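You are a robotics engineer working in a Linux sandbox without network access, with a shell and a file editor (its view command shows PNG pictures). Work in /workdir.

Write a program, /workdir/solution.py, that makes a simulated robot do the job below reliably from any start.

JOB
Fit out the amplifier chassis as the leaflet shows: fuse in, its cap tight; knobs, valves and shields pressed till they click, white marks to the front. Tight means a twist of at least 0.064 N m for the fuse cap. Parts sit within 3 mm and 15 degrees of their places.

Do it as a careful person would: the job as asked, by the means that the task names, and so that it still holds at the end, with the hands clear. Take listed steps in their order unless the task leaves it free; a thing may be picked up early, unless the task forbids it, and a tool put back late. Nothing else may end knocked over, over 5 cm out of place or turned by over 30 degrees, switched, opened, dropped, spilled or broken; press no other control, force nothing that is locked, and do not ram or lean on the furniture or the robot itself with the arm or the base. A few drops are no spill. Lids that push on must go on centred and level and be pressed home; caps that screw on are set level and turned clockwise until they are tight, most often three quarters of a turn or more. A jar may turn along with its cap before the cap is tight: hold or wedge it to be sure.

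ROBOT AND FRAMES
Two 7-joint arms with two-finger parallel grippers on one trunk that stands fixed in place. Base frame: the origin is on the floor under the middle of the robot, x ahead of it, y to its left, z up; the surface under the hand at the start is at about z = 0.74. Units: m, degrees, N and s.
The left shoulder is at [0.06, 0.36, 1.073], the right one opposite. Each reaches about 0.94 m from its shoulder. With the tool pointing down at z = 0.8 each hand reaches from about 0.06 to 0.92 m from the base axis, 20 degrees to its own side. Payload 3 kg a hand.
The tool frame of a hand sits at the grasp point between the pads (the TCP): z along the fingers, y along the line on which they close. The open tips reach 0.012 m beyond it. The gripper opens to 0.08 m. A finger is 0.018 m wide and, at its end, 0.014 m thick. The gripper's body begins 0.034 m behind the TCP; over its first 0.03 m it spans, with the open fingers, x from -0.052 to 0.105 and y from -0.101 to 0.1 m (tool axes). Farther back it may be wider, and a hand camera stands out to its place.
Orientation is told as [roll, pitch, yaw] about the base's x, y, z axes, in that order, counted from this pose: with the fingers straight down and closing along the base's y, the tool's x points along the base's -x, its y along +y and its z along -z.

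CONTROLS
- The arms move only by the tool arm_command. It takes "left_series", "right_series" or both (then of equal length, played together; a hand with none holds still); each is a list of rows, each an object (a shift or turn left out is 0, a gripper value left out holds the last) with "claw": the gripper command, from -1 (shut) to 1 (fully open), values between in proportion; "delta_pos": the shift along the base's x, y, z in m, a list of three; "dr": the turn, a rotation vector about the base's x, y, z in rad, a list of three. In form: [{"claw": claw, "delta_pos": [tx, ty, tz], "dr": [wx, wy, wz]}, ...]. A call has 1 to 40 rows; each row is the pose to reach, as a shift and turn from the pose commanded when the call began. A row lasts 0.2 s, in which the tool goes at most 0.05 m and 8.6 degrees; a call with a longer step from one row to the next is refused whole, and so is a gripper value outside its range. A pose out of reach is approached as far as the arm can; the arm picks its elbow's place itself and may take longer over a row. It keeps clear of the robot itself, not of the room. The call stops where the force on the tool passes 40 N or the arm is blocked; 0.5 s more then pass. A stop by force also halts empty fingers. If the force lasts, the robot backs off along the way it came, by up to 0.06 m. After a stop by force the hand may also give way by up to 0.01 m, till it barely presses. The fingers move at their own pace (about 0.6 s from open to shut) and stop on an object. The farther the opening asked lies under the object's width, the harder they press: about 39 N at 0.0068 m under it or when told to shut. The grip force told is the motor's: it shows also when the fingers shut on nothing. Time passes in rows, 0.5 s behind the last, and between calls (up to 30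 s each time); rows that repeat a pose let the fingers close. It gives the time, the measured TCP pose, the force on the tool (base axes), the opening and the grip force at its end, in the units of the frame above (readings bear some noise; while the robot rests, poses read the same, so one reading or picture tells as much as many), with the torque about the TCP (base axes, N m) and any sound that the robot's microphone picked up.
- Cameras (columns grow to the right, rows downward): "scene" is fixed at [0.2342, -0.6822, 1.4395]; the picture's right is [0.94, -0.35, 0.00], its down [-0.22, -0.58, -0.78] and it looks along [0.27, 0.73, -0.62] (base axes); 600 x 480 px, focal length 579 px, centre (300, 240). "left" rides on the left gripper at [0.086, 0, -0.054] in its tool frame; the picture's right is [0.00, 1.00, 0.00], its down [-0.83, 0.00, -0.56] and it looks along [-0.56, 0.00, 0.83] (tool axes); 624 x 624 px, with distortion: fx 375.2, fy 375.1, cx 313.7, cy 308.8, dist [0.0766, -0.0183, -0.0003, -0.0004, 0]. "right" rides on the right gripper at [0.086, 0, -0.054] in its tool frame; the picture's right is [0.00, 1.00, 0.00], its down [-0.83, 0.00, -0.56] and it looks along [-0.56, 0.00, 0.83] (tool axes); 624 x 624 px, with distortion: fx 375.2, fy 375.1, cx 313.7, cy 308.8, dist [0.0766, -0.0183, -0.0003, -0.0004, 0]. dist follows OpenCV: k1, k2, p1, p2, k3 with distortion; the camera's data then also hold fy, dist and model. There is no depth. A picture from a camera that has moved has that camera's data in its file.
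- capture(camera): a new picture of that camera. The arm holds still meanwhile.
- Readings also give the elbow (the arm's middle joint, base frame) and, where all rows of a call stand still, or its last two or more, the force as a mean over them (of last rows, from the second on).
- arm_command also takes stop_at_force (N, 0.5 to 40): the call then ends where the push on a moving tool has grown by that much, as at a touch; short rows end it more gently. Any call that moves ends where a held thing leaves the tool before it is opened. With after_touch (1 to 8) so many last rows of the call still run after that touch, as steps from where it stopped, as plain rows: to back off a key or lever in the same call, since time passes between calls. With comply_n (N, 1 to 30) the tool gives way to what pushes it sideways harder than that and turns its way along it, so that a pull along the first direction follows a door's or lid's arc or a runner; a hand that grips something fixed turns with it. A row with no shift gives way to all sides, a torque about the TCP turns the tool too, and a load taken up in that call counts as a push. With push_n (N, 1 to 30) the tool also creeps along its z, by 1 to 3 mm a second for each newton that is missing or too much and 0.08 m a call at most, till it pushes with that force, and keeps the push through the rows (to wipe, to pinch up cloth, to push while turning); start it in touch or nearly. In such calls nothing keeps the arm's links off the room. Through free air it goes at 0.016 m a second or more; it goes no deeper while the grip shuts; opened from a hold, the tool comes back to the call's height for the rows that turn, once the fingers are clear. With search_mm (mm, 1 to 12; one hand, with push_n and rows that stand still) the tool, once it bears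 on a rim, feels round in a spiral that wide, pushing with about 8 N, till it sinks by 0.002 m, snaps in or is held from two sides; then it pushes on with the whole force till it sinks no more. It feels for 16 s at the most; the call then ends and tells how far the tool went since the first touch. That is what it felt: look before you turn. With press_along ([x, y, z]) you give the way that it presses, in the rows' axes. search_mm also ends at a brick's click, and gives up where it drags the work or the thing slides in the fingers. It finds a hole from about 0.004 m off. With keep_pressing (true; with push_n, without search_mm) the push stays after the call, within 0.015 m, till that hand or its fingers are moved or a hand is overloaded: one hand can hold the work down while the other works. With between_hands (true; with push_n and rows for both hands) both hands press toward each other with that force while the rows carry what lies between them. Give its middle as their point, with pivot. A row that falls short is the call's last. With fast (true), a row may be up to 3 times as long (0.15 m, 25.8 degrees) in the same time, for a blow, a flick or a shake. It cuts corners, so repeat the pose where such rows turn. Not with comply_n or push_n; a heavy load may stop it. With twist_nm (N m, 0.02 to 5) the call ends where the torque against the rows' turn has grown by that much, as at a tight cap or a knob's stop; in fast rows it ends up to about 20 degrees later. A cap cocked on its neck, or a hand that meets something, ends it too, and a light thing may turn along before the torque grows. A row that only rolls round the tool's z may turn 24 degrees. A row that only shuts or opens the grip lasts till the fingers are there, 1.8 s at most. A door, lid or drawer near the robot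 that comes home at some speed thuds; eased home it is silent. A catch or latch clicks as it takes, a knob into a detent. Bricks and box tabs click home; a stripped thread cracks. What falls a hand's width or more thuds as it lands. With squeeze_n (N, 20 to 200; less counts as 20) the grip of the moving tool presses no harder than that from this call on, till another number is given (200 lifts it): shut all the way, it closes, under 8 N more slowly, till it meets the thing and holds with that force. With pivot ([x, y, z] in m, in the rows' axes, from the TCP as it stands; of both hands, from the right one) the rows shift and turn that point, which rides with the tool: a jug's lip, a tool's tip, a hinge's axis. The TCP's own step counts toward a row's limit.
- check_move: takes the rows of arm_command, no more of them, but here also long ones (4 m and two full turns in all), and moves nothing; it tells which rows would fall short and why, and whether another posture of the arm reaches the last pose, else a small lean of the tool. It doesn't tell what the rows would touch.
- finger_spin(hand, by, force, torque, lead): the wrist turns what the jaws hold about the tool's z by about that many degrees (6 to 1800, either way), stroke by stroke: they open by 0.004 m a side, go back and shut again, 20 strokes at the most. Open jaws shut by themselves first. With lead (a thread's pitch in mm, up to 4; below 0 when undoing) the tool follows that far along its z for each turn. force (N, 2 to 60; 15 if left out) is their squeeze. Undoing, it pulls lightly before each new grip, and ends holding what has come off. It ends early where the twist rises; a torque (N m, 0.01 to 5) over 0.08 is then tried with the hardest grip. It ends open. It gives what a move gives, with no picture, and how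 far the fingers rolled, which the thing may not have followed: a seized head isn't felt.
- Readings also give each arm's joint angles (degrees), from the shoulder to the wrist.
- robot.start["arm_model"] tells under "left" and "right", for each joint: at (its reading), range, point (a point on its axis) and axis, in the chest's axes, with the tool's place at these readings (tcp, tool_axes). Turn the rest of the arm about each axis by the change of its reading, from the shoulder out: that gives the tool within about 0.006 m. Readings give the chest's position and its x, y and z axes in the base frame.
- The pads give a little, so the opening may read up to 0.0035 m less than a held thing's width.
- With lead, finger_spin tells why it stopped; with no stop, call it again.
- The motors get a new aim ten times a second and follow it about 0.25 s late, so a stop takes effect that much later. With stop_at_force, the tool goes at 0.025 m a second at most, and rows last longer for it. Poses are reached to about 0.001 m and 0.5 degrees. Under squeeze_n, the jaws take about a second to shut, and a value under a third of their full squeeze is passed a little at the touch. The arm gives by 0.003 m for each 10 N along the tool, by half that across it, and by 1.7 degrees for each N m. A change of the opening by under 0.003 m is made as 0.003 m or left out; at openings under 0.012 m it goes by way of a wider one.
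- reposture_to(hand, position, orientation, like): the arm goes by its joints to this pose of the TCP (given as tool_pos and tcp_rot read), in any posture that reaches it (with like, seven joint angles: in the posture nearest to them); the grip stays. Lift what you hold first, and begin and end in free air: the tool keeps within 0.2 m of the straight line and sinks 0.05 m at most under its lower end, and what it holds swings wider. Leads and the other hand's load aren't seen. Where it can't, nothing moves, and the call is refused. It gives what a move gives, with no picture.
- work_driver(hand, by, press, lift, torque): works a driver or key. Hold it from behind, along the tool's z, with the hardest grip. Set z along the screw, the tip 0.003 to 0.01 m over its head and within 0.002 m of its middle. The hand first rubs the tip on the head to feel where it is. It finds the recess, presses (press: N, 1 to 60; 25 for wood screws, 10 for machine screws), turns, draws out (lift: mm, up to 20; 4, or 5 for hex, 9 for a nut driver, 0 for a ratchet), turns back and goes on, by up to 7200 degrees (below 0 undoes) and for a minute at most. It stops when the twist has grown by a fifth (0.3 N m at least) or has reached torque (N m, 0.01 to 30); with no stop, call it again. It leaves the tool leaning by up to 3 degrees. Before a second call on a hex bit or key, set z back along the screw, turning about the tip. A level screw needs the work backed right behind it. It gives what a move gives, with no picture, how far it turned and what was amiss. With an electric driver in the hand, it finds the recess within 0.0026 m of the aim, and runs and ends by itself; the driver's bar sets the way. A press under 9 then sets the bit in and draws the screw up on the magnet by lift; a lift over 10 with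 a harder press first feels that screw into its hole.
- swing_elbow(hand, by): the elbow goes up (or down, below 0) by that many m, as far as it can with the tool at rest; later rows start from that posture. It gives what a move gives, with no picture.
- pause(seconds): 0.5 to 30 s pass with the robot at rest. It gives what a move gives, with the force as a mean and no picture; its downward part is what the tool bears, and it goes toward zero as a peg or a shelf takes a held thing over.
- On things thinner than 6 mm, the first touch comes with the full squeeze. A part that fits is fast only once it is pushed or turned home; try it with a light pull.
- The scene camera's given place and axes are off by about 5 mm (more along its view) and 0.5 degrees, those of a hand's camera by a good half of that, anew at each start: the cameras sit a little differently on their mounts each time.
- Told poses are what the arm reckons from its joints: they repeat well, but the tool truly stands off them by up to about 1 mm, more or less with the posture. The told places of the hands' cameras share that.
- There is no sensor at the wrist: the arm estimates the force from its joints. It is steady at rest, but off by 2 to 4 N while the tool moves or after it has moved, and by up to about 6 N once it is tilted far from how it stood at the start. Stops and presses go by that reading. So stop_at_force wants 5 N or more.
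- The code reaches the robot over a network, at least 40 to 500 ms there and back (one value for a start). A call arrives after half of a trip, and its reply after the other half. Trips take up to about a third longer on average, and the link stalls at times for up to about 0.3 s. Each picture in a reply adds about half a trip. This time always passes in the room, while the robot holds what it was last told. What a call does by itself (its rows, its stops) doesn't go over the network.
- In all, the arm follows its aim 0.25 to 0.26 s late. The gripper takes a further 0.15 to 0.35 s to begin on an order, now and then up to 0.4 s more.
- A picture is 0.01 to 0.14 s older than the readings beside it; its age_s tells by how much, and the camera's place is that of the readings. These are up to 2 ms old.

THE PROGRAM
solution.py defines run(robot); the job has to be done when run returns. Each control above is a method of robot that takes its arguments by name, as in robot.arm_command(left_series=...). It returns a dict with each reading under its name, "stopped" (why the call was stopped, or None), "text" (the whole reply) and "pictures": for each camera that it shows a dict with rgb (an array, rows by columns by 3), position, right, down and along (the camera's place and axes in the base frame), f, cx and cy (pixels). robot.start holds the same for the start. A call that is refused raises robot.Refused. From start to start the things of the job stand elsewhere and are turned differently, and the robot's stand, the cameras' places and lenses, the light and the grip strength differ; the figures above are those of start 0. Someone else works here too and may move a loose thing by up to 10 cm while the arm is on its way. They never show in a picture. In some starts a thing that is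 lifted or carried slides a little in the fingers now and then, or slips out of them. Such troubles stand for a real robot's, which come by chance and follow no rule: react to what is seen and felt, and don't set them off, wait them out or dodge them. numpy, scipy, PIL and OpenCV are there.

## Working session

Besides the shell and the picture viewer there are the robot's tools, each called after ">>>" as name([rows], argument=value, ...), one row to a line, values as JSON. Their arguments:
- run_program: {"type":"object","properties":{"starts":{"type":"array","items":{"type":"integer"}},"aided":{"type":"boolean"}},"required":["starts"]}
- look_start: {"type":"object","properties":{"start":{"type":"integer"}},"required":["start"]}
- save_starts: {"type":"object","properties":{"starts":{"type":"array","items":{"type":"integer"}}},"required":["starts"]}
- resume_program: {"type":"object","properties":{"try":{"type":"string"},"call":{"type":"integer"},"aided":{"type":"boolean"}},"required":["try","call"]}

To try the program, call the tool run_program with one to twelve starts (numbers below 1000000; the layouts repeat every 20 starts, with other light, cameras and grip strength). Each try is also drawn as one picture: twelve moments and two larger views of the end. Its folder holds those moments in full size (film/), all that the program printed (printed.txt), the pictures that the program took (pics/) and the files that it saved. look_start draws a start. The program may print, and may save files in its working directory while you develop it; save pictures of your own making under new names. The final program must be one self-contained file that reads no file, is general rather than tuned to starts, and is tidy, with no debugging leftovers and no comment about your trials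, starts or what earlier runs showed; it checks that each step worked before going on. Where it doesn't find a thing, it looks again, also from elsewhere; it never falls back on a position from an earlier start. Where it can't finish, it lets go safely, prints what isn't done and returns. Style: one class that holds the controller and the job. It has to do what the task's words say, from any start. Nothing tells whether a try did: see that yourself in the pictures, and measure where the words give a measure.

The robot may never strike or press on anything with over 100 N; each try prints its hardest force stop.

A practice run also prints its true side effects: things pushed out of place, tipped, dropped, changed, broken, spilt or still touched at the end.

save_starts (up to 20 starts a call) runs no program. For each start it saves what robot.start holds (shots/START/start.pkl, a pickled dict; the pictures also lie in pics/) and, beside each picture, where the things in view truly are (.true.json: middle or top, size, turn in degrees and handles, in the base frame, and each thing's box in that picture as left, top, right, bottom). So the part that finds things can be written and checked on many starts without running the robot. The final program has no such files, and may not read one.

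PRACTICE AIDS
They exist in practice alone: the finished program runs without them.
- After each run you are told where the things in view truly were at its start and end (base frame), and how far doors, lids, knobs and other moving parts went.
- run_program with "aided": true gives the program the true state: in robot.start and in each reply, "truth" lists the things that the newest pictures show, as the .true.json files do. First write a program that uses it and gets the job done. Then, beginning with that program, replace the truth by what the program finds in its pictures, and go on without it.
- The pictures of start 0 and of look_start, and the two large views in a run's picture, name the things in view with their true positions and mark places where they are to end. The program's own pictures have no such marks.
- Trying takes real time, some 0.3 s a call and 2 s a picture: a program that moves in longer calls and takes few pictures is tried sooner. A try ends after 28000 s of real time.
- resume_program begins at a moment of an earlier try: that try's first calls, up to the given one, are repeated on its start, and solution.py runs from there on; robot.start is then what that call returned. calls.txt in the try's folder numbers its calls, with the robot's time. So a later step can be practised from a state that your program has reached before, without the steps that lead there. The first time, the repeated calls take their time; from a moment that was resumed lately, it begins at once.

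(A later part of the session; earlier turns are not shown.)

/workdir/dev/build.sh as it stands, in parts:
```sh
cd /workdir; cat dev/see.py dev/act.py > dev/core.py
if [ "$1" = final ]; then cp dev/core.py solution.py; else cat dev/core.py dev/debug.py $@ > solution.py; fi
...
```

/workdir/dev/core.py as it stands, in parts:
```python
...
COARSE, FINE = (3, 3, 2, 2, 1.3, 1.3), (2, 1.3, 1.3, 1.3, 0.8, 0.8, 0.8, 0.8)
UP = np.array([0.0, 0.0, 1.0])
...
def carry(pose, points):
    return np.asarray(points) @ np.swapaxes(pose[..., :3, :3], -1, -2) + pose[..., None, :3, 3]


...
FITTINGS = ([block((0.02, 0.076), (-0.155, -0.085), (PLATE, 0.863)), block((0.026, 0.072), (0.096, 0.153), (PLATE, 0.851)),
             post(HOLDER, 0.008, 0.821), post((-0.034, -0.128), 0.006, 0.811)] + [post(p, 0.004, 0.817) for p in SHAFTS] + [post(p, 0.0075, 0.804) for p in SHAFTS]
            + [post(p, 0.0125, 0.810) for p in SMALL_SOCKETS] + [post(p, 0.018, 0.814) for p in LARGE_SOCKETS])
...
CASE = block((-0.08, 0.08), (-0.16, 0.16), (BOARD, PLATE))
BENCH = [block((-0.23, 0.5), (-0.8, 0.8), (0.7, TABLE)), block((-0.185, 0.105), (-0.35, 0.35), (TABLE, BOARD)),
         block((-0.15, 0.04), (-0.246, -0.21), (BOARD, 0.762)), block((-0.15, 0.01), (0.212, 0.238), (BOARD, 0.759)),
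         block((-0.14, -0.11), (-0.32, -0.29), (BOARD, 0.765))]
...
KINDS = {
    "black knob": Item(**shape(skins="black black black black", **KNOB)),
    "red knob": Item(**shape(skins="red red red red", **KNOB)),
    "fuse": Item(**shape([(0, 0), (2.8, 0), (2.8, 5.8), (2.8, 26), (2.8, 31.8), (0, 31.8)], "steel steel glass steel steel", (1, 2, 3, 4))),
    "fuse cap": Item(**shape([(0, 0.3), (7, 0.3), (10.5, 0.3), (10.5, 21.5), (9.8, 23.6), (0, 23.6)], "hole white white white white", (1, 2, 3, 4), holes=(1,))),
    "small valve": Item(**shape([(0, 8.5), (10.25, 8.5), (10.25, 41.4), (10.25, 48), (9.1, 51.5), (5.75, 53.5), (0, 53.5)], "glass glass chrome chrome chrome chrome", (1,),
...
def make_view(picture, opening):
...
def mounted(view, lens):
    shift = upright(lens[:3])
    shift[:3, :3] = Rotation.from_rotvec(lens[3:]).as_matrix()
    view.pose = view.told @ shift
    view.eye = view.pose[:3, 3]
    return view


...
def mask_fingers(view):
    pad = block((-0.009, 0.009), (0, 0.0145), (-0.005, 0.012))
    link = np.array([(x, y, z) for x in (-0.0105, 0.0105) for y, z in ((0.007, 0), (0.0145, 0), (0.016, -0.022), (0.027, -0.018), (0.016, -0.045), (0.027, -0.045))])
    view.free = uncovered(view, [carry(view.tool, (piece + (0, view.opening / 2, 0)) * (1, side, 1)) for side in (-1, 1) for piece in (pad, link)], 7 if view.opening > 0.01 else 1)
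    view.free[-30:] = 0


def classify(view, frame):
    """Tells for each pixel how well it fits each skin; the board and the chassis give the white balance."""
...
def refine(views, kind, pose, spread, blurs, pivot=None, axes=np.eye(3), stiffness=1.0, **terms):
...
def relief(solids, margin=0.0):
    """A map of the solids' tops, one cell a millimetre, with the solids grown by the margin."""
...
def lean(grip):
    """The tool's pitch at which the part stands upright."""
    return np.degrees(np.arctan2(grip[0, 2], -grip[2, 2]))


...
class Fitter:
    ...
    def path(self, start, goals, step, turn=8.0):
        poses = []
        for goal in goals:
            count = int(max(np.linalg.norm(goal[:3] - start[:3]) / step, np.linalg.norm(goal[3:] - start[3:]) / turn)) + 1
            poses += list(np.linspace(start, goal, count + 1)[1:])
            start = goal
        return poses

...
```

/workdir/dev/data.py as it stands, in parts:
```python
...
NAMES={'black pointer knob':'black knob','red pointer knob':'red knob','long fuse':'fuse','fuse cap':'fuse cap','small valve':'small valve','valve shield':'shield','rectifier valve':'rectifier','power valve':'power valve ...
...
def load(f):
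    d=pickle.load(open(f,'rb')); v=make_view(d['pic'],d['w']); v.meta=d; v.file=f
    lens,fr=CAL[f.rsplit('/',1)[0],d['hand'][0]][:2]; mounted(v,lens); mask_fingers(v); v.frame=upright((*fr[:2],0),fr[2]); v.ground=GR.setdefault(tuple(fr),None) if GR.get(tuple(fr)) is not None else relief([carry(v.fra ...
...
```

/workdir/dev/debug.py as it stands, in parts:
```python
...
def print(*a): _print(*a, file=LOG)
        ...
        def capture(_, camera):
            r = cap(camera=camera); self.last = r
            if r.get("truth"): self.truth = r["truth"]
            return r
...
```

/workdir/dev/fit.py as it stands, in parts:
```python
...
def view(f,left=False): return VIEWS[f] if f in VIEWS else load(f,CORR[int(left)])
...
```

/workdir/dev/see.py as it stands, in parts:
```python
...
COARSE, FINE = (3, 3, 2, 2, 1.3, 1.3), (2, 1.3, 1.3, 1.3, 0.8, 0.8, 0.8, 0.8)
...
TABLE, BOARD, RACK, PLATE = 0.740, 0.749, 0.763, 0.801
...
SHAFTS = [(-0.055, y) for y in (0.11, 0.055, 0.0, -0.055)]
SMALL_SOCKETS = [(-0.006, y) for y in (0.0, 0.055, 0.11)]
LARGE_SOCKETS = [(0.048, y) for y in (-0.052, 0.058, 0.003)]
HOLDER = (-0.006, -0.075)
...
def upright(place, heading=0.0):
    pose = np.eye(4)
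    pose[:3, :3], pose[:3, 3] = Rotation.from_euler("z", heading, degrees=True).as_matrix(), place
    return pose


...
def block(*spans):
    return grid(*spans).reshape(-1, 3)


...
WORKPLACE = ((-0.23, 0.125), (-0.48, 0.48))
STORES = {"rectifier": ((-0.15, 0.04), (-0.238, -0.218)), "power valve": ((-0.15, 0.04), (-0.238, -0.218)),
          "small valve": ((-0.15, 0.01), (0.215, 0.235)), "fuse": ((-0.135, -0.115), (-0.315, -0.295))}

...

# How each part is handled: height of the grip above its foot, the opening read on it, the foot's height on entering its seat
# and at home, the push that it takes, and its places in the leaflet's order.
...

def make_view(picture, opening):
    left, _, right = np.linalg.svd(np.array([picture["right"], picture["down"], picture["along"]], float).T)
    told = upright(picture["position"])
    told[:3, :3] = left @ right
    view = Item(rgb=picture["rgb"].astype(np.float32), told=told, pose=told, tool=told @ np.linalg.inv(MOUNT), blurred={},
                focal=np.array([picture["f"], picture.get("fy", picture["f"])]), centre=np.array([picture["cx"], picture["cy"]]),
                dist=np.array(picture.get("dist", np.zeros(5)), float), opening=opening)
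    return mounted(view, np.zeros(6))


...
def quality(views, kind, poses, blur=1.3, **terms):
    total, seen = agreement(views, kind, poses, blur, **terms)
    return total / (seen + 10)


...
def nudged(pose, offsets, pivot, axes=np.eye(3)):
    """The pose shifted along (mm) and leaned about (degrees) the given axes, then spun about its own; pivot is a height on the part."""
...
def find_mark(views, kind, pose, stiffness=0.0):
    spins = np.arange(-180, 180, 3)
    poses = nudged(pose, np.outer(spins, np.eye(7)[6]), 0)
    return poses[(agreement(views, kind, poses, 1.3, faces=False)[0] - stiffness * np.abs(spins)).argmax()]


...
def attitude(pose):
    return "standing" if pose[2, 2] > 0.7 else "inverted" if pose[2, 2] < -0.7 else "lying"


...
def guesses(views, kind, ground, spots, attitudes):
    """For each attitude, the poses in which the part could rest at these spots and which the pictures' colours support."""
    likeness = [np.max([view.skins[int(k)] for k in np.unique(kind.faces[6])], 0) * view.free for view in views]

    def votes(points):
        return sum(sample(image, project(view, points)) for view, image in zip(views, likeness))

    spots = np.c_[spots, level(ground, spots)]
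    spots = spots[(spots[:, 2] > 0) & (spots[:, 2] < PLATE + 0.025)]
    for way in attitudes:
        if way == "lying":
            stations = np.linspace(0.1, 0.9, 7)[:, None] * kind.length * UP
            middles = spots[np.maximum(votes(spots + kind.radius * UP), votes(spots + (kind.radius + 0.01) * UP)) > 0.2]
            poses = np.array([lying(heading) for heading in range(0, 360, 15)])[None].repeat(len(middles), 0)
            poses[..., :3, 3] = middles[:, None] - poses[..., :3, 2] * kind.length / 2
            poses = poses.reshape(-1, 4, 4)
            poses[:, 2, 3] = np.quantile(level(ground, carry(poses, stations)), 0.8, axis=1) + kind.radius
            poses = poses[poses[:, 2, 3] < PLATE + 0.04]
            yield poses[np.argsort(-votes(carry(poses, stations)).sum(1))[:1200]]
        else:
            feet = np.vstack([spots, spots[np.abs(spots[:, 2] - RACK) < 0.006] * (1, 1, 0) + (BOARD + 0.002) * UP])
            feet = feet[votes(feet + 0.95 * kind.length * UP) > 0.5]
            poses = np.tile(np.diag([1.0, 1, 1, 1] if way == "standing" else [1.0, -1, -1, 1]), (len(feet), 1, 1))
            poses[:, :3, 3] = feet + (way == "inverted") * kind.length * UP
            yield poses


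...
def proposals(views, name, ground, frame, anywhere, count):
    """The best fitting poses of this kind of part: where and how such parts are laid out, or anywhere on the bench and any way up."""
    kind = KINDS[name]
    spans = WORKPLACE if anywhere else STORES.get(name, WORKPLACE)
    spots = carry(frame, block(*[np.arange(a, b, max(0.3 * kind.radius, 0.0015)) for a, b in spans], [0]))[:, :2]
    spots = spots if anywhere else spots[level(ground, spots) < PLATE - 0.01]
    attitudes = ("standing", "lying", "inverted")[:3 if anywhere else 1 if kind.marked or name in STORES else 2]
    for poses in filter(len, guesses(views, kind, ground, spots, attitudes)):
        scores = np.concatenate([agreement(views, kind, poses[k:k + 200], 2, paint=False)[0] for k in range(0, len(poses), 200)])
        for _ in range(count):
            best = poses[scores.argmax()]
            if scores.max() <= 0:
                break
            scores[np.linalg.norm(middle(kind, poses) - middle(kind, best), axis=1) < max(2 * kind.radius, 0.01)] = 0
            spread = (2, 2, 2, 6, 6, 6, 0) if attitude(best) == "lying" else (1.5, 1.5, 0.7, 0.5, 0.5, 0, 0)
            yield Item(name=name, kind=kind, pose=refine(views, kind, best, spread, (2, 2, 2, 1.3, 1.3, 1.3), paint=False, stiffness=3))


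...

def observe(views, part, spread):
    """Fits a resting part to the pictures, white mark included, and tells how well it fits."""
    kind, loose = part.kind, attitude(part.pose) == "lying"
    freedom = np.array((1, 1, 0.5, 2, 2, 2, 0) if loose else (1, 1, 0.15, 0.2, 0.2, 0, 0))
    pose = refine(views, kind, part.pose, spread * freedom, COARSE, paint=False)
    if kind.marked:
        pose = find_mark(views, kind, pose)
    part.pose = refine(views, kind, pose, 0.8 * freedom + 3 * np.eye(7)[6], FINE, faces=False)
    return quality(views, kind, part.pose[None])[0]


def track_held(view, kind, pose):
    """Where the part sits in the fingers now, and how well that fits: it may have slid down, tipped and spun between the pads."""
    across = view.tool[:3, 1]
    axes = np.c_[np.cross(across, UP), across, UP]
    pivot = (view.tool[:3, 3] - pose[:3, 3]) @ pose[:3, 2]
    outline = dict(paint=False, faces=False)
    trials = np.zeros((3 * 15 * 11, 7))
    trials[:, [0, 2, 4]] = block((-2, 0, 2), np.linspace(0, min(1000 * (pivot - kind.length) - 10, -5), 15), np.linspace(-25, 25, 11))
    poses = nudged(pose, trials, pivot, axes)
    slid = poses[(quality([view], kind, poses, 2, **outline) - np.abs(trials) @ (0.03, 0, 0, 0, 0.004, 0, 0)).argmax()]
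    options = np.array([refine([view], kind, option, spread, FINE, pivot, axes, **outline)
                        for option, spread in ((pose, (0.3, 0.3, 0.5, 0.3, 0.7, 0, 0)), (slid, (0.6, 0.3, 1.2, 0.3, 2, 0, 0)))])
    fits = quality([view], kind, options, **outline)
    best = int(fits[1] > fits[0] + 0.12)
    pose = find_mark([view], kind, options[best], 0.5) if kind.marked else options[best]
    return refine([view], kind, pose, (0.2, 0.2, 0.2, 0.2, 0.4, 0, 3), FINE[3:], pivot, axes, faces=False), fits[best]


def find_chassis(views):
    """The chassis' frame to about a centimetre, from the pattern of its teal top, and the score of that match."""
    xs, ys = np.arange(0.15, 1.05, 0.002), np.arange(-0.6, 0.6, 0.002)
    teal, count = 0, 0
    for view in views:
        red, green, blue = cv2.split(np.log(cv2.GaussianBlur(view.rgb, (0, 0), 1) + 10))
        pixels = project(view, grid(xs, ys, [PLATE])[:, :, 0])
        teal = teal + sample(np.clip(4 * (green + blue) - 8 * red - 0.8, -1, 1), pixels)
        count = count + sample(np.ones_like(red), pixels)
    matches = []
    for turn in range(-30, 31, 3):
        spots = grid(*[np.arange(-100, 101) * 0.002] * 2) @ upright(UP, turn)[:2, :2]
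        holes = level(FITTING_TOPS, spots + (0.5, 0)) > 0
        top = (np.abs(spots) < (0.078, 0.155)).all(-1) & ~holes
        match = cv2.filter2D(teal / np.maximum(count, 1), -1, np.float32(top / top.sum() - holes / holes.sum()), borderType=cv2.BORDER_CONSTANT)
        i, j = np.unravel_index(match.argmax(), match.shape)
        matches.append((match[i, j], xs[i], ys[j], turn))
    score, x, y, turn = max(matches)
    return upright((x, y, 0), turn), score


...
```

>>> resume_program(try="014_start144", call=44, aided=true)

```text
start 144: the program ran to its end; ended at 95 s after 16 calls; force stops 0; side effects: chassis knob0 is still touched; picture: runs/017_start144/film.png
truly, at the start (base frame, m): long fuse middle [0.515, -0.385, 0.765], turned -90.0 degrees; black pointer knob middle [0.5, 0.01, 0.757], turned -90.0 degrees; black pointer knob middle [0.5, -0.16, 0.757], turned -55.0 degrees; black pointer knob middle [0.5, -0.047, 0.757], turned -120.0 degrees; red pointer knob middle [0.5, -0.104, 0.757], turned -80.0 degrees; small valve middle [0.51, 0.145, 0.779], turned -90.0 degrees; valve shield middle [0.51, 0.22, 0.779], turned -90.0 degrees; small valve middle [0.57, 0.145, 0.779], turned -120.0 degrees; valve shield middle [0.57, 0.22, 0.779], turned -90.0 degrees; small valve middle [0.63, 0.145, 0.779], turned -75.0 degrees; valve shield middle [0.63, 0.22, 0.779], turned -90.0 degrees; power valve middle [0.655, -0.308, 0.8], turned -70.0 degrees; power valve middle [0.585, -0.308, 0.8], turned -90.0 degrees; rectifier valve middle [0.515, -0.308, 0.792], turned -125.0 degrees; fuse cap middle [0.497, -0.229, 0.761], turned 34.0 degrees; amplifier chassis middle [0.64, -0.08, 0.806], turned -90.0 degrees
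truly, at the end (base frame, m): long fuse middle [0.515, -0.385, 0.765], turned -90.0 degrees; black pointer knob middle [0.585, 0.03, 0.828], turned -95.0 degrees; black pointer knob middle [0.5, -0.16, 0.757], turned -55.0 degrees; black pointer knob middle [0.5, -0.047, 0.757], turned -120.0 degrees; red pointer knob middle [0.5, -0.104, 0.757], turned -80.0 degrees; small valve middle [0.51, 0.145, 0.779], turned -90.0 degrees; valve shield middle [0.51, 0.22, 0.779], turned -90.0 degrees; small valve middle [0.57, 0.145, 0.779], turned -120.0 degrees; valve shield middle [0.57, 0.22, 0.779], turned -90.0 degrees; power valve middle [0.655, -0.308, 0.8], turned -70.0 degrees; power valve middle [0.585, -0.308, 0.8], turned -90.0 degrees; rectifier valve middle [0.515, -0.308, 0.792], turned -125.0 degrees; fuse cap middle [0.497, -0.229, 0.761], turned 34.0 degrees; amplifier chassis middle [0.64, -0.08, 0.806], turned -90.0 degrees; brown parts board middle [0.6, -0.08, 0.752], turned -90.0 degrees; leaflet middle [0.985, -0.082, 0.873], turned -88.0 degrees
before [0.5844, 0.0298, 0.8241] [-5.8, 2.7, 18.7] 0.23 [] 
snap [0.584, 0.0301, 0.8235] [-6.7, 3.9, 19.6] 0.2 ['heard: snap'] ('black pointer knob', [0.585, 0.03, 0.813], -94.0, 0, [0.804, 0.821])
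relax [0.584, 0.0301, 0.8235] [-1.3, -0.1, 3.9] 0.17 [] 
turn [0.584, 0.0297, 0.8235] [-1.1, 0.8, 2.6] -0.37 [] ('black pointer knob', [0.585, 0.03, 0.813], -93.0, 0, [0.804, 0.821])
back [0.5839, 0.0302, 0.8233] [-1.1, -1.8, 0.6] 0.4 [] ('black pointer knob', [0.585, 0.03, 0.813], -94.0, 0, [0.804, 0.821])
pull [0.5847, 0.0302, 0.8392] [-0.6, -0.2, -0.3] 0.03 ['heard: pop'] ('black pointer knob', [0.585, 0.03, 0.828], -95.0, 2, [0.819, 0.837])
```

>>> resume_program(try="014_start144", call=158, aided=true)

```text
start 144: the program ran to its end; ended at 278 s after 20 calls; force stops 0; side effects: chassis small0 is still touched; picture: runs/018_start144/film.png
truly, at the start (base frame, m): long fuse middle [0.515, -0.385, 0.765], turned -90.0 degrees; black pointer knob middle [0.5, 0.01, 0.757], turned -90.0 degrees; black pointer knob middle [0.5, -0.16, 0.757], turned -55.0 degrees; black pointer knob middle [0.5, -0.047, 0.757], turned -120.0 degrees; red pointer knob middle [0.5, -0.104, 0.757], turned -80.0 degrees; small valve middle [0.51, 0.145, 0.779], turned -90.0 degrees; valve shield middle [0.51, 0.22, 0.779], turned -90.0 degrees; small valve middle [0.57, 0.145, 0.779], turned -120.0 degrees; valve shield middle [0.57, 0.22, 0.779], turned -90.0 degrees; small valve middle [0.63, 0.145, 0.779], turned -75.0 degrees; valve shield middle [0.63, 0.22, 0.779], turned -90.0 degrees; power valve middle [0.655, -0.308, 0.8], turned -70.0 degrees; power valve middle [0.585, -0.308, 0.8], turned -90.0 degrees; rectifier valve middle [0.515, -0.308, 0.792], turned -125.0 degrees; fuse cap middle [0.497, -0.229, 0.761], turned 34.0 degrees; amplifier chassis middle [0.64, -0.08, 0.806], turned -90.0 degrees
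truly, at the end (base frame, m): long fuse middle [0.515, -0.385, 0.765], turned -90.0 degrees; black pointer knob middle [0.585, 0.029, 0.813], turned -94.0 degrees; black pointer knob middle [0.585, -0.026, 0.813], turned -92.0 degrees; black pointer knob middle [0.585, -0.081, 0.813], turned -90.0 degrees; red pointer knob middle [0.585, -0.136, 0.813], turned -90.0 degrees; small valve middle [0.635, -0.081, 0.846], turned -93.0 degrees; valve shield middle [0.51, 0.22, 0.779], turned -90.0 degrees; small valve middle [0.57, 0.145, 0.779], turned -120.0 degrees; valve shield middle [0.57, 0.22, 0.779], turned -90.0 degrees; small valve middle [0.63, 0.145, 0.779], turned -75.0 degrees; valve shield middle [0.63, 0.22, 0.779], turned -90.0 degrees; power valve middle [0.655, -0.308, 0.8], turned -70.0 degrees; power valve middle [0.585, -0.308, 0.8], turned -90.0 degrees; rectifier valve middle [0.515, -0.308, 0.792], turned -125.0 degrees; fuse cap middle [0.497, -0.229, 0.761], turned 34.0 degrees; amplifier chassis middle [0.64, -0.081, 0.806], turned -90.0 degrees
before [0.6341, -0.0821, 0.8478] [-2.8, 4.7, 23.0] 0.01 [] 
snap [0.6345, -0.0813, 0.8462] [-2.4, 4.9, 23.1] -0.03 ['heard: snap'] ('small valve', [0.634, -0.081, 0.83], -92.0, 0, [0.803, 0.857])
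relax [0.6345, -0.0813, 0.8463] [7.4, -1.7, 3.3] -0.12 [] 
turn [0.6326, -0.0814, 0.8464] [0.9, 1.4, 1.3] -0.33 [] ('small valve', [0.634, -0.081, 0.83], -92.0, 0, [0.803, 0.857])
back [0.6317, -0.0808, 0.8464] [0.4, 3.3, 1.6] 0.33 [] ('small valve', [0.634, -0.081, 0.83], -92.0, 0, [0.803, 0.857])
pull [0.6325, -0.0817, 0.8618] [-0.5, -2.0, 0.1] -0.18 ['heard: pop'] ('small valve', [0.635, -0.081, 0.846], -93.0, 1, [0.818, 0.873])
```

>>> resume_program(try="014_start144", call=213, aided=true)

```text
start 144: the program ran to its end; ended at 372 s after 17 calls; force stops 0; side effects: chassis shield0 is still touched; picture: runs/019_start144/film.png
truly, at the start (base frame, m): long fuse middle [0.515, -0.385, 0.765], turned -90.0 degrees; black pointer knob middle [0.5, 0.01, 0.757], turned -90.0 degrees; black pointer knob middle [0.5, -0.16, 0.757], turned -55.0 degrees; black pointer knob middle [0.5, -0.047, 0.757], turned -120.0 degrees; red pointer knob middle [0.5, -0.104, 0.757], turned -80.0 degrees; small valve middle [0.51, 0.145, 0.779], turned -90.0 degrees; valve shield middle [0.51, 0.22, 0.779], turned -90.0 degrees; small valve middle [0.57, 0.145, 0.779], turned -120.0 degrees; valve shield middle [0.57, 0.22, 0.779], turned -90.0 degrees; small valve middle [0.63, 0.145, 0.779], turned -75.0 degrees; valve shield middle [0.63, 0.22, 0.779], turned -90.0 degrees; power valve middle [0.655, -0.308, 0.8], turned -70.0 degrees; power valve middle [0.585, -0.308, 0.8], turned -90.0 degrees; rectifier valve middle [0.515, -0.308, 0.792], turned -125.0 degrees; fuse cap middle [0.497, -0.229, 0.761], turned 34.0 degrees; amplifier chassis middle [0.64, -0.08, 0.806], turned -90.0 degrees
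truly, at the end (base frame, m): long fuse middle [0.515, -0.385, 0.765], turned -90.0 degrees; black pointer knob middle [0.585, 0.029, 0.813], turned -94.0 degrees; black pointer knob middle [0.585, -0.026, 0.813], turned -92.0 degrees; black pointer knob middle [0.585, -0.081, 0.813], turned -90.0 degrees; red pointer knob middle [0.585, -0.136, 0.813], turned -90.0 degrees; valve shield middle [0.634, -0.081, 0.847], turned -90.0 degrees; small valve middle [0.634, -0.026, 0.83], turned -90.0 degrees; valve shield middle [0.57, 0.22, 0.779], turned -90.0 degrees; small valve middle [0.634, 0.029, 0.83], turned -92.0 degrees; valve shield middle [0.63, 0.22, 0.779], turned -90.0 degrees; power valve middle [0.655, -0.308, 0.8], turned -70.0 degrees; power valve middle [0.585, -0.308, 0.8], turned -90.0 degrees; rectifier valve middle [0.515, -0.308, 0.792], turned -125.0 degrees; fuse cap middle [0.497, -0.229, 0.761], turned 34.0 degrees; amplifier chassis middle [0.64, -0.081, 0.806], turned -90.0 degrees; brown parts board middle [0.6, -0.08, 0.752], turned -90.0 degrees
before [0.6351, -0.0822, 0.8562] [-0.8, 1.8, 16.1] -0.03 [] 
snap [0.6346, -0.0817, 0.8548] [-3.8, 3.5, 16.7] 0.02 ['heard: snap'] ('valve shield', [0.635, -0.081, 0.832], -90.0, 1, [0.801, 0.862])
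relax [0.6341, -0.0814, 0.8548] [1.8, -0.2, 1.9] 0.0 [] 
turn [0.6334, -0.0816, 0.8546] [0.5, -0.7, 2.7] -0.33 [] ('valve shield', [0.634, -0.081, 0.832], -90.0, 0, [0.801, 0.862])
back [0.6333, -0.0813, 0.8543] [0.7, 2.6, 0.1] 0.26 [] ('valve shield', [0.634, -0.081, 0.832], -90.0, 0, [0.801, 0.862])
pull [0.6335, -0.0817, 0.8699] [0.9, 0.1, -1.1] -0.03 ['heard: pop'] ('valve shield', [0.634, -0.081, 0.847], -90.0, 1, [0.817, 0.878])
```

>>> resume_program(try="014_start144", call=281, aided=true)

```text
start 144: the program ran to its end; ended at 483 s after 20 calls; force stops 0; side effects: chassis big1 is still touched; picture: runs/020_start144/film.png
truly, at the start (base frame, m): long fuse middle [0.515, -0.385, 0.765], turned -90.0 degrees; black pointer knob middle [0.5, 0.01, 0.757], turned -90.0 degrees; black pointer knob middle [0.5, -0.16, 0.757], turned -55.0 degrees; black pointer knob middle [0.5, -0.047, 0.757], turned -120.0 degrees; red pointer knob middle [0.5, -0.104, 0.757], turned -80.0 degrees; small valve middle [0.51, 0.145, 0.779], turned -90.0 degrees; valve shield middle [0.51, 0.22, 0.779], turned -90.0 degrees; small valve middle [0.57, 0.145, 0.779], turned -120.0 degrees; valve shield middle [0.57, 0.22, 0.779], turned -90.0 degrees; small valve middle [0.63, 0.145, 0.779], turned -75.0 degrees; valve shield middle [0.63, 0.22, 0.779], turned -90.0 degrees; power valve middle [0.655, -0.308, 0.8], turned -70.0 degrees; power valve middle [0.585, -0.308, 0.8], turned -90.0 degrees; rectifier valve middle [0.515, -0.308, 0.792], turned -125.0 degrees; fuse cap middle [0.497, -0.229, 0.761], turned 34.0 degrees; amplifier chassis middle [0.64, -0.08, 0.806], turned -90.0 degrees
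truly, at the end (base frame, m): long fuse middle [0.515, -0.385, 0.765], turned -90.0 degrees; black pointer knob middle [0.586, 0.03, 0.813], turned -94.0 degrees; black pointer knob middle [0.586, -0.025, 0.813], turned -92.0 degrees; black pointer knob middle [0.586, -0.08, 0.813], turned -90.0 degrees; red pointer knob middle [0.586, -0.135, 0.813], turned -90.0 degrees; small valve middle [0.635, -0.081, 0.83], turned -92.0 degrees; valve shield middle [0.635, -0.081, 0.832], turned -90.0 degrees; small valve middle [0.635, -0.026, 0.83], turned -90.0 degrees; valve shield middle [0.635, -0.026, 0.832], turned -130.0 degrees; small valve middle [0.635, 0.029, 0.83], turned -92.0 degrees; valve shield middle [0.635, 0.029, 0.832], turned -50.0 degrees; power valve middle [0.655, -0.308, 0.8], turned -70.0 degrees; power valve middle [0.688, -0.022, 0.868], turned -90.0 degrees; rectifier valve middle [0.689, -0.133, 0.846], turned -94.0 degrees; fuse cap middle [0.497, -0.229, 0.761], turned 34.0 degrees; amplifier chassis middle [0.641, -0.081, 0.806], turned -90.0 degrees
before [0.69, -0.0205, 0.8915] [-1.3, -2.5, 19.6] 0.11 [] 
snap [0.6894, -0.0212, 0.8909] [-7.0, -5.5, 21.1] -0.01 ['heard: snap'] ('power valve', [0.69, -0.022, 0.853], -89.0, 1, [0.803, 0.903])
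relax [0.6877, -0.0218, 0.8906] [-2.9, -3.5, 3.2] -0.07 [] 
turn [0.6887, -0.022, 0.8906] [-0.1, 0.2, 0.9] -0.62 [] ('power valve', [0.689, -0.023, 0.853], -89.0, 0, [0.803, 0.902])
back [0.6892, -0.022, 0.8906] [2.2, -0.6, -0.1] 0.35 [] ('power valve', [0.689, -0.023, 0.853], -89.0, 0, [0.803, 0.902])
pull [0.6882, -0.0213, 0.9063] [1.1, 0.9, -0.1] 0.05 ['heard: pop'] ('power valve', [0.688, -0.022, 0.868], -90.0, 0, [0.819, 0.918])
```

```bash
cd /workdir && cat > solution.py <<'E'
import numpy as np
def run(robot):
    st = robot.start
    hand = min(("left", "right"), key=lambda h: st[h + "_tool_pos"][2])
    def go(n=2, claw=None, dz=0, rz=0, **o):
        rows = [{"delta_pos": [0, 0, dz * min(1, (k + 1) / max(n - 1, 1))], "dr": [0, 0, np.radians(rz) * min(1, (k + 1) / max(n - 1, 1))]} for k in range(n)]
        if claw is not None: rows = [dict(r, claw=claw) for r in rows]
        return robot.arm_command(**{hand + "_series": rows}, **o)
    def show(tag, st, pic=False):
        s = ""
        if pic:
            p = np.array(st[hand + "_tool_pos"]); t = min(robot.capture(camera=hand)["truth"], key=lambda t: np.linalg.norm(np.array(t["centre"]) - p + (0, 0, 0.03))); s = (t["name"], t["centre"], t["yaw"], t["tilt"], t["foot_top_z"])
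        print(tag, st[hand + "_tool_pos"], st[hand + "_wrist_force"], st[hand + "_gripper_width"], [l[:60] for l in st["text"].split("\n") if "heard" in l or "stopped" in l], s)
    st = go(1, claw=(st[hand + "_gripper_width"] + 0.008) / 0.04 - 1); show("open", st, True)
    st = go(3, dz=0.035); st = go(1, claw=-1)
    st = go(20, dz=-0.038, stop_at_force=6); show("touch", st, True)
    for k in range(18):
        prev, st = st, go(dz=-0.001 if k else -0.003)
        if "snap" in st["text"] or st["stopped"]: break
    show("before", prev); show("snap", st, True)
    st = go(4, dz=0.04); show("up", st, True)
E
```

```text
(no output)
```

>>> resume_program(try="014_start144", call=158, aided=true)

```text
start 144: the program ran to its end; ended at 279 s after 22 calls; force stops 0; side effects: none; picture: runs/021_start144/film.png
truly, at the start (base frame, m): long fuse middle [0.515, -0.385, 0.765], turned -90.0 degrees; black pointer knob middle [0.5, 0.01, 0.757], turned -90.0 degrees; black pointer knob middle [0.5, -0.16, 0.757], turned -55.0 degrees; black pointer knob middle [0.5, -0.047, 0.757], turned -120.0 degrees; red pointer knob middle [0.5, -0.104, 0.757], turned -80.0 degrees; small valve middle [0.51, 0.145, 0.779], turned -90.0 degrees; valve shield middle [0.51, 0.22, 0.779], turned -90.0 degrees; small valve middle [0.57, 0.145, 0.779], turned -120.0 degrees; valve shield middle [0.57, 0.22, 0.779], turned -90.0 degrees; small valve middle [0.63, 0.145, 0.779], turned -75.0 degrees; valve shield middle [0.63, 0.22, 0.779], turned -90.0 degrees; power valve middle [0.655, -0.308, 0.8], turned -70.0 degrees; power valve middle [0.585, -0.308, 0.8], turned -90.0 degrees; rectifier valve middle [0.515, -0.308, 0.792], turned -125.0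 degrees; fuse cap middle [0.497, -0.229, 0.761], turned 34.0 degrees; amplifier chassis middle [0.64, -0.08, 0.806], turned -90.0 degrees
truly, at the end (base frame, m): long fuse middle [0.515, -0.385, 0.765], turned -90.0 degrees; black pointer knob middle [0.585, 0.03, 0.813], turned -94.0 degrees; black pointer knob middle [0.585, -0.025, 0.813], turned -92.0 degrees; black pointer knob middle [0.585, -0.08, 0.813], turned -90.0 degrees; red pointer knob middle [0.585, -0.135, 0.813], turned -90.0 degrees; small valve middle [0.634, -0.08, 0.83], turned -86.0 degrees; valve shield middle [0.51, 0.22, 0.779], turned -90.0 degrees; small valve middle [0.57, 0.145, 0.779], turned -120.0 degrees; valve shield middle [0.57, 0.22, 0.779], turned -90.0 degrees; small valve middle [0.63, 0.145, 0.779], turned -75.0 degrees; valve shield middle [0.63, 0.22, 0.779], turned -90.0 degrees; power valve middle [0.655, -0.308, 0.8], turned -70.0 degrees; power valve middle [0.585, -0.308, 0.8], turned -90.0 degrees; rectifier valve middle [0.515, -0.308, 0.792], turned -125.0 degrees; fuse cap middle [0.497, -0.229, 0.761], turned 34.0 degrees; amplifier chassis middle [0.64, -0.08, 0.806], turned -90.0 degrees
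open [0.6324, -0.0823, 0.8481] [0.5, -1.0, 1.5] 0.0281 [] ('small valve', [0.634, -0.08, 0.831], -86.0, 0, [0.804, 0.858])
touch [0.6331, -0.0823, 0.8711] [-0.1, -0.8, 1.1] 0.0 ['stopped in row 9 (left hand): the force on the tool changed '] ('small valve', [0.634, -0.081, 0.831], -86.0, 0, [0.804, 0.858])
before [0.6343, -0.0838, 0.8708] [-1.6, 0.1, 20.2] 0.0 [] 
snap [0.6332, -0.0828, 0.8697] [-5.1, 4.1, 23.5] 0.0 ['heard: snap'] ('small valve', [0.634, -0.081, 0.83], -86.0, 1, [0.803, 0.857])
up [0.6323, -0.0821, 0.8961] [0.9, -0.3, -1.4] 0.0 [] ('small valve', [0.634, -0.08, 0.83], -86.0, 0, [0.803, 0.857])
```

>>> resume_program(try="014_start144", call=264, aided=true)

```text
start 144: the program ran to its end; ended at 458 s after 20 calls; force stops 0; side effects: none; picture: runs/022_start144/film.png
truly, at the start (base frame, m): long fuse middle [0.515, -0.385, 0.765], turned -90.0 degrees; black pointer knob middle [0.5, 0.01, 0.757], turned -90.0 degrees; black pointer knob middle [0.5, -0.16, 0.757], turned -55.0 degrees; black pointer knob middle [0.5, -0.047, 0.757], turned -120.0 degrees; red pointer knob middle [0.5, -0.104, 0.757], turned -80.0 degrees; small valve middle [0.51, 0.145, 0.779], turned -90.0 degrees; valve shield middle [0.51, 0.22, 0.779], turned -90.0 degrees; small valve middle [0.57, 0.145, 0.779], turned -120.0 degrees; valve shield middle [0.57, 0.22, 0.779], turned -90.0 degrees; small valve middle [0.63, 0.145, 0.779], turned -75.0 degrees; valve shield middle [0.63, 0.22, 0.779], turned -90.0 degrees; power valve middle [0.655, -0.308, 0.8], turned -70.0 degrees; power valve middle [0.585, -0.308, 0.8], turned -90.0 degrees; rectifier valve middle [0.515, -0.308, 0.792], turned -125.0 degrees; fuse cap middle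 [0.497, -0.229, 0.761], turned 34.0 degrees; amplifier chassis middle [0.64, -0.08, 0.806], turned -90.0 degrees
truly, at the end (base frame, m): long fuse middle [0.515, -0.385, 0.765], turned -90.0 degrees; black pointer knob middle [0.586, 0.029, 0.813], turned -94.0 degrees; black pointer knob middle [0.586, -0.026, 0.813], turned -92.0 degrees; black pointer knob middle [0.585, -0.081, 0.813], turned -90.0 degrees; red pointer knob middle [0.585, -0.136, 0.813], turned -90.0 degrees; small valve middle [0.634, -0.081, 0.83], turned -92.0 degrees; valve shield middle [0.634, -0.081, 0.832], turned -90.0 degrees; small valve middle [0.635, -0.026, 0.83], turned -90.0 degrees; valve shield middle [0.635, -0.026, 0.832], turned -130.0 degrees; valve shield middle [0.635, 0.029, 0.832], turned -50.0 degrees; power valve middle [0.655, -0.308, 0.8], turned -70.0 degrees; power valve middle [0.585, -0.308, 0.8], turned -90.0 degrees; rectifier valve middle [0.688, -0.133, 0.845], turned -93.0 degrees; fuse cap middle [0.497, -0.229, 0.761], turned 34.0 degrees; amplifier chassis middle [0.64, -0.081, 0.806], turned -90.0 degrees; brown parts board middle [0.6, -0.08, 0.752], turned -90.0 degrees
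open [0.689, -0.1325, 0.8741] [0.0, -2.6, 0.7] 0.034 [] ('rectifier valve', [0.689, -0.133, 0.846], -93.0, 0, [0.804, 0.887])
touch [0.6889, -0.1323, 0.9004] [-0.4, -0.4, 0.4] 0.0 ['stopped in row 6 (right hand): the force on the tool changed'] ('rectifier valve', [0.689, -0.133, 0.846], -93.0, 0, [0.804, 0.887])
before [0.6913, -0.1319, 0.8999] [-2.2, -1.1, 18.9] 0.0 [] 
snap [0.6892, -0.1321, 0.8992] [-5.6, -2.2, 20.4] 0.0 ['heard: snap'] ('rectifier valve', [0.689, -0.133, 0.845], -93.0, 0, [0.803, 0.886])
up [0.6885, -0.1324, 0.927] [-0.3, -1.1, 0.3] 0.0 [] ('rectifier valve', [0.688, -0.133, 0.845], -93.0, 0, [0.803, 0.886])
```

>>> resume_program(try="014_start144", call=44, aided=true)

```text
start 144: the program ran to its end; ended at 97 s after 17 calls; force stops 0; side effects: none; picture: runs/023_start144/film.png
truly, at the start (base frame, m): long fuse middle [0.515, -0.385, 0.765], turned -90.0 degrees; black pointer knob middle [0.5, 0.01, 0.757], turned -90.0 degrees; black pointer knob middle [0.5, -0.16, 0.757], turned -55.0 degrees; black pointer knob middle [0.5, -0.047, 0.757], turned -120.0 degrees; red pointer knob middle [0.5, -0.104, 0.757], turned -80.0 degrees; small valve middle [0.51, 0.145, 0.779], turned -90.0 degrees; valve shield middle [0.51, 0.22, 0.779], turned -90.0 degrees; small valve middle [0.57, 0.145, 0.779], turned -120.0 degrees; valve shield middle [0.57, 0.22, 0.779], turned -90.0 degrees; small valve middle [0.63, 0.145, 0.779], turned -75.0 degrees; valve shield middle [0.63, 0.22, 0.779], turned -90.0 degrees; power valve middle [0.655, -0.308, 0.8], turned -70.0 degrees; power valve middle [0.585, -0.308, 0.8], turned -90.0 degrees; rectifier valve middle [0.515, -0.308, 0.792], turned -125.0 degrees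; fuse cap middle [0.497, -0.229, 0.761], turned 34.0 degrees; amplifier chassis middle [0.64, -0.08, 0.806], turned -90.0 degrees
truly, at the end (base frame, m): long fuse middle [0.515, -0.385, 0.765], turned -90.0 degrees; black pointer knob middle [0.585, 0.03, 0.813], turned -92.0 degrees; black pointer knob middle [0.5, -0.16, 0.757], turned -55.0 degrees; black pointer knob middle [0.5, -0.047, 0.757], turned -120.0 degrees; red pointer knob middle [0.5, -0.104, 0.757], turned -80.0 degrees; small valve middle [0.51, 0.145, 0.779], turned -90.0 degrees; valve shield middle [0.51, 0.22, 0.779], turned -90.0 degrees; small valve middle [0.57, 0.145, 0.779], turned -120.0 degrees; valve shield middle [0.57, 0.22, 0.779], turned -90.0 degrees; power valve middle [0.655, -0.308, 0.8], turned -70.0 degrees; power valve middle [0.585, -0.308, 0.8], turned -90.0 degrees; rectifier valve middle [0.515, -0.308, 0.792], turned -125.0 degrees; fuse cap middle [0.497, -0.229, 0.761], turned 34.0 degrees; amplifier chassis middle [0.64, -0.08, 0.806], turned -90.0 degrees; brown parts board middle [0.6, -0.08, 0.752], turned -90.0 degrees; leaflet middle [0.985, -0.082, 0.873], turned -88.0 degrees
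open [0.584, 0.03, 0.8245] [-0.9, -0.8, 0.9] 0.0287 [] ('black pointer knob', [0.585, 0.03, 0.814], -92.0, 0, [0.805, 0.822])
touch [0.5844, 0.0295, 0.8373] [0.5, -0.8, 0.4] 0.0 ['stopped in row 14 (left hand): the force on the tool changed'] ('black pointer knob', [0.585, 0.03, 0.814], -92.0, 0, [0.805, 0.822])
before [0.5846, 0.0294, 0.8368] [-4.2, 3.0, 17.9] 0.0 [] 
snap [0.5847, 0.0297, 0.8358] [-3.6, 2.2, 16.7] 0.0 ['heard: snap'] ('black pointer knob', [0.585, 0.03, 0.813], -92.0, 0, [0.804, 0.821])
up [0.5846, 0.0295, 0.8669] [-0.6, 0.3, -0.5] 0.0 [] ('black pointer knob', [0.585, 0.03, 0.813], -92.0, 0, [0.804, 0.821])
```

```bash
cd /workdir && cat > dev/rl.py <<'E'
import sys,glob,pickle; sys.path.insert(0,'dev')
from core import *
from data import draw, sheet, NAMES
def rload(run,n):
    f=glob.glob(f'runs/{run}*/v{n:03d}.pkl')[0]; d=pickle.load(open(f,'rb')); d['pic']['rgb']=cv2.imdecode(d['pic']['rgb'],1)
    v=make_view(d['pic'],d['w']); mask_fingers(mounted(v,d['lens'])); v.meta=d
    v.ground=relief([carry(d['bench'],s) for s in BENCH]+[carry(d['chassis'],s) for s in [CASE]+FITTINGS]); classify(v,d['chassis']); return v
def count(run): return len(glob.glob(f'runs/{run}*/v[0-9]*.pkl'))
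E
cat > dev/y1.py <<'E'
from rl import *
np.set_printoptions(precision=2,suppress=True,linewidth=170)
run=sys.argv[1]
for n in range(count(run)):
    d=pickle.load(open(glob.glob(f'runs/{run}*/v{n:03d}.pkl')[0],'rb'))
    if d['grip'] is None: continue
    v=rload(run,n); k=KINDS[d['held']]; pose=v.tool@d['grip']
    p=refine([v],k,pose,(0.5,0.8,0.3,0.05,0.5,0,0),FINE,k.grip,v.tool[:3,:3],paint=False,faces=False,stiffness=0.3)
    g=np.linalg.inv(v.tool)@p
    print(n,d['hand'],d['held'],carry(g,[k.grip*UP])[0]*1000,round(lean(g),1),round(lean(d['grip']),1))
E
python dev/y1.py 014
```

```text
13 left black knob [ 0.28 -0.66  1.43] -19.7 -19.3
14 left black knob [-0.02 -0.7   1.68] -19.9 -19.5
15 left black knob [-0.5  -0.69  1.94] -20.4 -19.8
20 left black knob [-0.59 -0.64  1.  ] -0.1 0.1
21 left black knob [-0.52 -0.78  0.99] -0.1 -0.0
34 left black knob [ 1.39 -0.06  0.79] -29.6 -29.4
38 left black knob [ 0.58 -0.59 -0.24] 0.3 0.6
39 left black knob [ 0.47 -0.49 -0.18] 0.5 0.4
44 left red knob [-0.1  -0.75  0.87] -0.4 -0.3
45 left red knob [-0.44 -0.9   1.05] 0.2 -0.1
50 left small valve [-1.1  -0.06 -0.81] -2.6 -1.9
51 left small valve [-1.51  0.18 -0.66] -2.7 -2.8
56 left small valve [-0.33 -1.74  1.21] -0.3 0.0
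57 left small valve [ 0.13 -0.76  0.99] 1.1 0.5
62 left small valve [ 0.12 -0.64 -0.5 ] 0.5 0.7
63 left small valve [ 1.22 -0.27 -0.5 ] -0.3 0.6
68 left shield [-0.67 -0.62  0.12] -0.0 0.1
73 left shield [-0.15 -0.65  0.86] -0.0 0.1
78 left shield [-0.28 -0.55  0.58] -0.0 0.0
83 right rectifier [-0.36  0.22  0.03] -0.8 -0.9
84 right rectifier [ 0.26 -0.37 -0.59] -0.5 -0.6
85 right rectifier [-0.52  0.8  -0.  ] -0.9 -0.7
90 right power valve [ 1.02 -0.19  0.62] 0.7 0.9
91 right power valve [-0.37 -0.26  0.81] 0.3 0.6
96 right power valve [-0.91 -0.07  0.6 ] -0.0 0.0
97 right power valve [-1.64  0.42  1.2 ] 0.0 -0.0
```

```bash
cd /workdir && cp dev/act.py dev/act_014.py && cp dev/see.py dev/see_014.py && python - <<'E'
import re
s=open('dev/see.py').read()
def rep(a,b,n=1):
    global s
    assert s.count(a)==n,(a,s.count(a)); s=s.replace(a,b)
rep('''STORES = {"rectifier": ((-0.15, 0.04), (-0.238, -0.218)), "power valve": ((-0.15, 0.04), (-0.238, -0.218)),
          "small valve": ((-0.15, 0.01), (0.215, 0.235)), "fuse": ((-0.135, -0.115), (-0.315, -0.295))}''',
'''RACKS = {"rectifier": ((-0.15, 0.04), (-0.238, -0.218)), "power valve": ((-0.15, 0.04), (-0.238, -0.218)),
         "small valve": ((-0.15, 0.01), (0.215, 0.235)), "fuse": ((-0.135, -0.115), (-0.315, -0.295))}''')
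s=s.replace('STORES','RACKS')
a=s.index('# How each part is handled'); b=s.index('def make_view')
s=s[:a]+'''# How each part is handled: the grip's height above its foot and the opening read there, the foot's height in a rack,
# on meeting its seat, when it is let go and at home, and its places in the leaflet's order.
for name, grip, width, racked, rim, release, home, places in (
        ("black knob", 0.017, 0.0211, None, 0.815, 0.805, 0.804, SHAFTS[:3]),
        ("red knob", 0.017, 0.0211, None, 0.815, 0.805, 0.804, SHAFTS[3:]),
        ("fuse", 0.031, 0.005, 0.749, 0.821, 0.805, 0.801, [HOLDER]),
        ("fuse cap", 0.021, 0.020, None, 0.821, 0.816, 0.813, [HOLDER]),
        ("small valve", 0.045, 0.0201, 0.752, 0.810, 0.804, 0.803, SMALL_SOCKETS),
        ("shield", 0.054, 0.0286, None, 0.810, 0.802, 0.801, SMALL_SOCKETS),
        ("rectifier", 0.071, 0.0258, 0.7505, 0.814, 0.804, 0.803, LARGE_SOCKETS[:1]),
        ("power valve", 0.087, 0.0289, 0.7505, 0.814, 0.804, 0.803, LARGE_SOCKETS[1:])):
    vars(KINDS[name]).update(name=name, grip=grip, width=width, racked=racked, rim=rim, release=release, home=home, places=places)


'''+s[b:]
rep('''            feet = np.vstack([spots, spots[np.abs(spots[:, 2] - RACK) < 0.006] * (1, 1, 0) + (BOARD + 0.002) * UP])
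''','''            feet = spots.copy()
            if kind.racked and way == "standing":
                feet[np.abs(spots[:, 2] - RACK) < 0.006, 2] = kind.racked
''')
rep('''    attitudes = ("standing", "lying", "inverted")[:3 if anywhere else 1 if kind.marked or name in RACKS else 2]
''','''    attitudes = ("standing", "lying", "inverted")[:(2 if name == "fuse" else 3) if anywhere else 1 if kind.marked or kind.racked else 2]
''')
rep('(1.5, 1.5, 0.7, 0.5, 0.5, 0, 0)','(1.5, 1.5, 0, 0, 0, 0, 0)')
a=s.index('def observe'); b=s.index('def find_chassis')
s=s[:a]+'''def observe(views, part, spread):
    """Fits a resting part to the pictures, which end is which and white mark included, and tells how well it fits."""
    kind, way = part.kind, attitude(part.pose)
    freedom = np.array((1, 1, 0.3, 2, 2, 2, 0) if way == "lying" else (1, 1, 0, 0, 0, 0, 0))
    poses = [part.pose]
    if part.name != "fuse" and not (kind.marked and way == "standing"):
        poses.append(part.pose @ upright(kind.length * UP) * (1, -1, -1, 1))
    poses = np.array([refine(views, kind, pose, spread * freedom, COARSE, paint=False) for pose in poses])
    pose = poses[(quality(views, kind, poses, paint=False) - 0.05 * np.arange(len(poses))).argmax()]
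    if kind.marked:
        pose = find_mark(views, kind, pose)
    part.pose = refine(views, kind, pose, 0.8 * freedom + 3 * np.eye(7)[6], FINE, faces=False)
    return quality(views, kind, part.pose[None])[0]


def jaw_axes(view):
    across = view.tool[:3, 1]
    return np.c_[np.cross(across, UP), across, UP]


def track_held(view, kind, pose):
    """Where the part sits in the fingers now: it may have slid down, tipped and spun between the pads."""
    axes, pivot = jaw_axes(view), (view.tool[:3, 3] - pose[:3, 3]) @ pose[:3, 2]
    outline = dict(paint=False, faces=False)
    trials = np.zeros((3 * 15 * 11, 7))
    trials[:, [0, 2, 4]] = block((-2, 0, 2), np.linspace(0, min(1000 * (pivot - kind.length) - 10, -5), 15), np.linspace(-25, 25, 11))
    poses = nudged(pose, trials, pivot, axes)
    slid = poses[(quality([view], kind, poses, 2, **outline) - np.abs(trials) @ (0.03, 0, 0, 0, 0.004, 0, 0)).argmax()]
    options = np.array([refine([view], kind, option, spread, FINE, pivot, axes, **outline)
                        for option, spread in ((pose, (0.4, 0.3, 0, 0, 0, 0, 0)), (pose, (0.4, 0.3, 0.8, 0, 1.5, 0, 0)), (slid, (0.6, 0.3, 1.2, 0, 2, 0, 0)))])
    pose = options[(quality([view], kind, options, **outline) - (0, 0.1, 0.12)).argmax()]
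    if kind.marked:
        pose = refine([view], kind, find_mark([view], kind, pose, 0.5), 3 * np.eye(7)[6], FINE[3:], faces=False)
    return pose


'''+s[b:]
open('dev/see.py','w').write(s)
E
cat dev/d1.py; cat dev/h1.py
```

```text
from data import *
import time
cv2.setNumThreads(1)
ALL=['black knob']*3+['red knob','fuse','fuse cap']+['small valve']*3+['shield']*3+['rectifier']+['power valve']*2
tag=sys.argv[1]
for r in sorted(glob.glob('runs/013*')):
    if len(sys.argv)>2 and r[-3:] not in sys.argv[2:]: continue
    vs=[load(f) for f in sorted(glob.glob(f'{r}/{tag}*.pkl'))]; fr=vs[0].frame
    t0=time.time()
    for v in vs: classify(v,fr)
    ground=relief([carry(fr,s) for s in BENCH+[CASE]+FITTINGS])
    mv=masked(vs,[carry(fr,s) for s in FITTINGS+LABELS])
    found=detect(mv,ALL,ground,fr,False); rest=list(ALL)
    for p in found: rest.remove(p.name)
    found+=detect(masked(mv,[solid(p) for p in found]),rest,ground,fr,True)
    print(r,round(time.time()-t0),'s',len(found))
    T=truths(vs); ok=[]
    for p in found:
        c=middle(p.kind,p.pose); t=min(T,key=lambda t:np.linalg.norm(c-t['centre'])); tilt=np.degrees(np.arccos(p.pose[2,2]))
        e=(c-t['centre'])*1000; good=t['name']==p.name and np.linalg.norm(e)<5 and abs(tilt-t['tilt'])<8
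        if good: t['hit']=1; ok.append(f"{p.name[:5]}{'L' if tilt>30 else ''}:{p.score:.0f}/{p.score/p.seen:.2f}")
        else: print('   BAD',p.name,(c-fr[:3,3])*1000,round(tilt),f'{p.score:.0f} {p.score/p.seen:.2f}','near',t['name'],e,t['tilt'])
    print('   ',*ok)
    for t in T:
        if 'hit' not in t: print('   MISSED',t['name'],(t['centre']-fr[:3,3])*1000,t['tilt'])
from data import *
from collections import defaultdict
cv2.setNumThreads(1)
SEQ=['black knob']*3+['red knob','fuse','fuse cap']+['small valve']*3+['shield']*3+['rectifier']+['power valve']*2
rng=np.random.default_rng(1); R=defaultdict(list)
def near(v,name):
    T=[t for t in truths([v]) if t['name']==name]
    return min(T,key=lambda t:np.linalg.norm(np.array(t['centre'][:2])-v.meta['pose'][:2])) if T else None
def head(P): return np.degrees(np.arctan2(P[1,0],P[0,0]))
def rel(v,P,s):
    G=np.linalg.inv(v.tool)@P; c=G[:3,3]+G[:3,2]*s
    return np.r_[c*1000,np.degrees(np.arctan2(G[0,2],-G[2,2])),np.degrees(np.arctan2(G[1,0],G[0,0]))],G
for r in sorted(glob.glob('runs/012*')):
    for n,name in enumerate(SEQ):
        if (n>5)!=int(sys.argv[1]) or not glob.glob(f'{r}/{n:02d}f.pkl') or (r[-3:]=='104' and n in(9,10,11,14)): continue
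        a,c,d,f=[load(f'{r}/{n:02d}{t}.pkl') for t in 'acdf']; k=KINDS[name]
        for v in (a,c,d,f): classify(v,v.frame)
        t=near(a,name); T=tpose(t); P=nudged(T,np.r_[rng.normal(0,1.5,2),0,0,0,0,rng.uniform(-180,180)],0)[0]
        P=refine([a],k,P,(2,2,.3,.3,.3,0,0),(3,3,2,2,1.3,1.3),paint=False); m=0
        if k.marked: P=find_mark([a],k,P)
        P=refine([a],k,P,(.7,.7,.3,.3,.3,0,3),FINE,faces=False)
        s,w=agreement([a],k,P[None],1.3)
        ea=np.r_[(P-T)[:2,3]*1000,wrap(head(P)-head(T))*k.marked,m,s[0]/w[0]]
        grip=c.meta['pose'][2]-T[2,3]
        Pc=refine([c],k,P,(1,1,.2,.5,.5,0,3),FINE,grip,faces=False)
        gc,G=rel(c,Pc,grip); s,w=agreement([c],k,Pc[None],1.3); qc=s[0]/w[0]
        b=sc=0; Pd,q=track_held(d,k,d.tool@G); gd,_=rel(d,Pd,grip)
        if not k.marked: gd[4]=gc[4]=0
        dd=gd-gc; dd[4]=wrap(dd[4])
        R[name].append(np.r_[ea,gc[:4],qc,dd,q])
        if b or np.abs(dd[:3]).max()>1 or abs(ea[2])>7: print(r[-3:],n,name,'a',ea,'d',dd,round(q,2),b,sc)
for k,v in R.items(): print(f'{k:12s} med',np.median(v,0),'\n             sd ',np.std(v,0),'min',np.min(v,0)[[3,4,9,15]])
```

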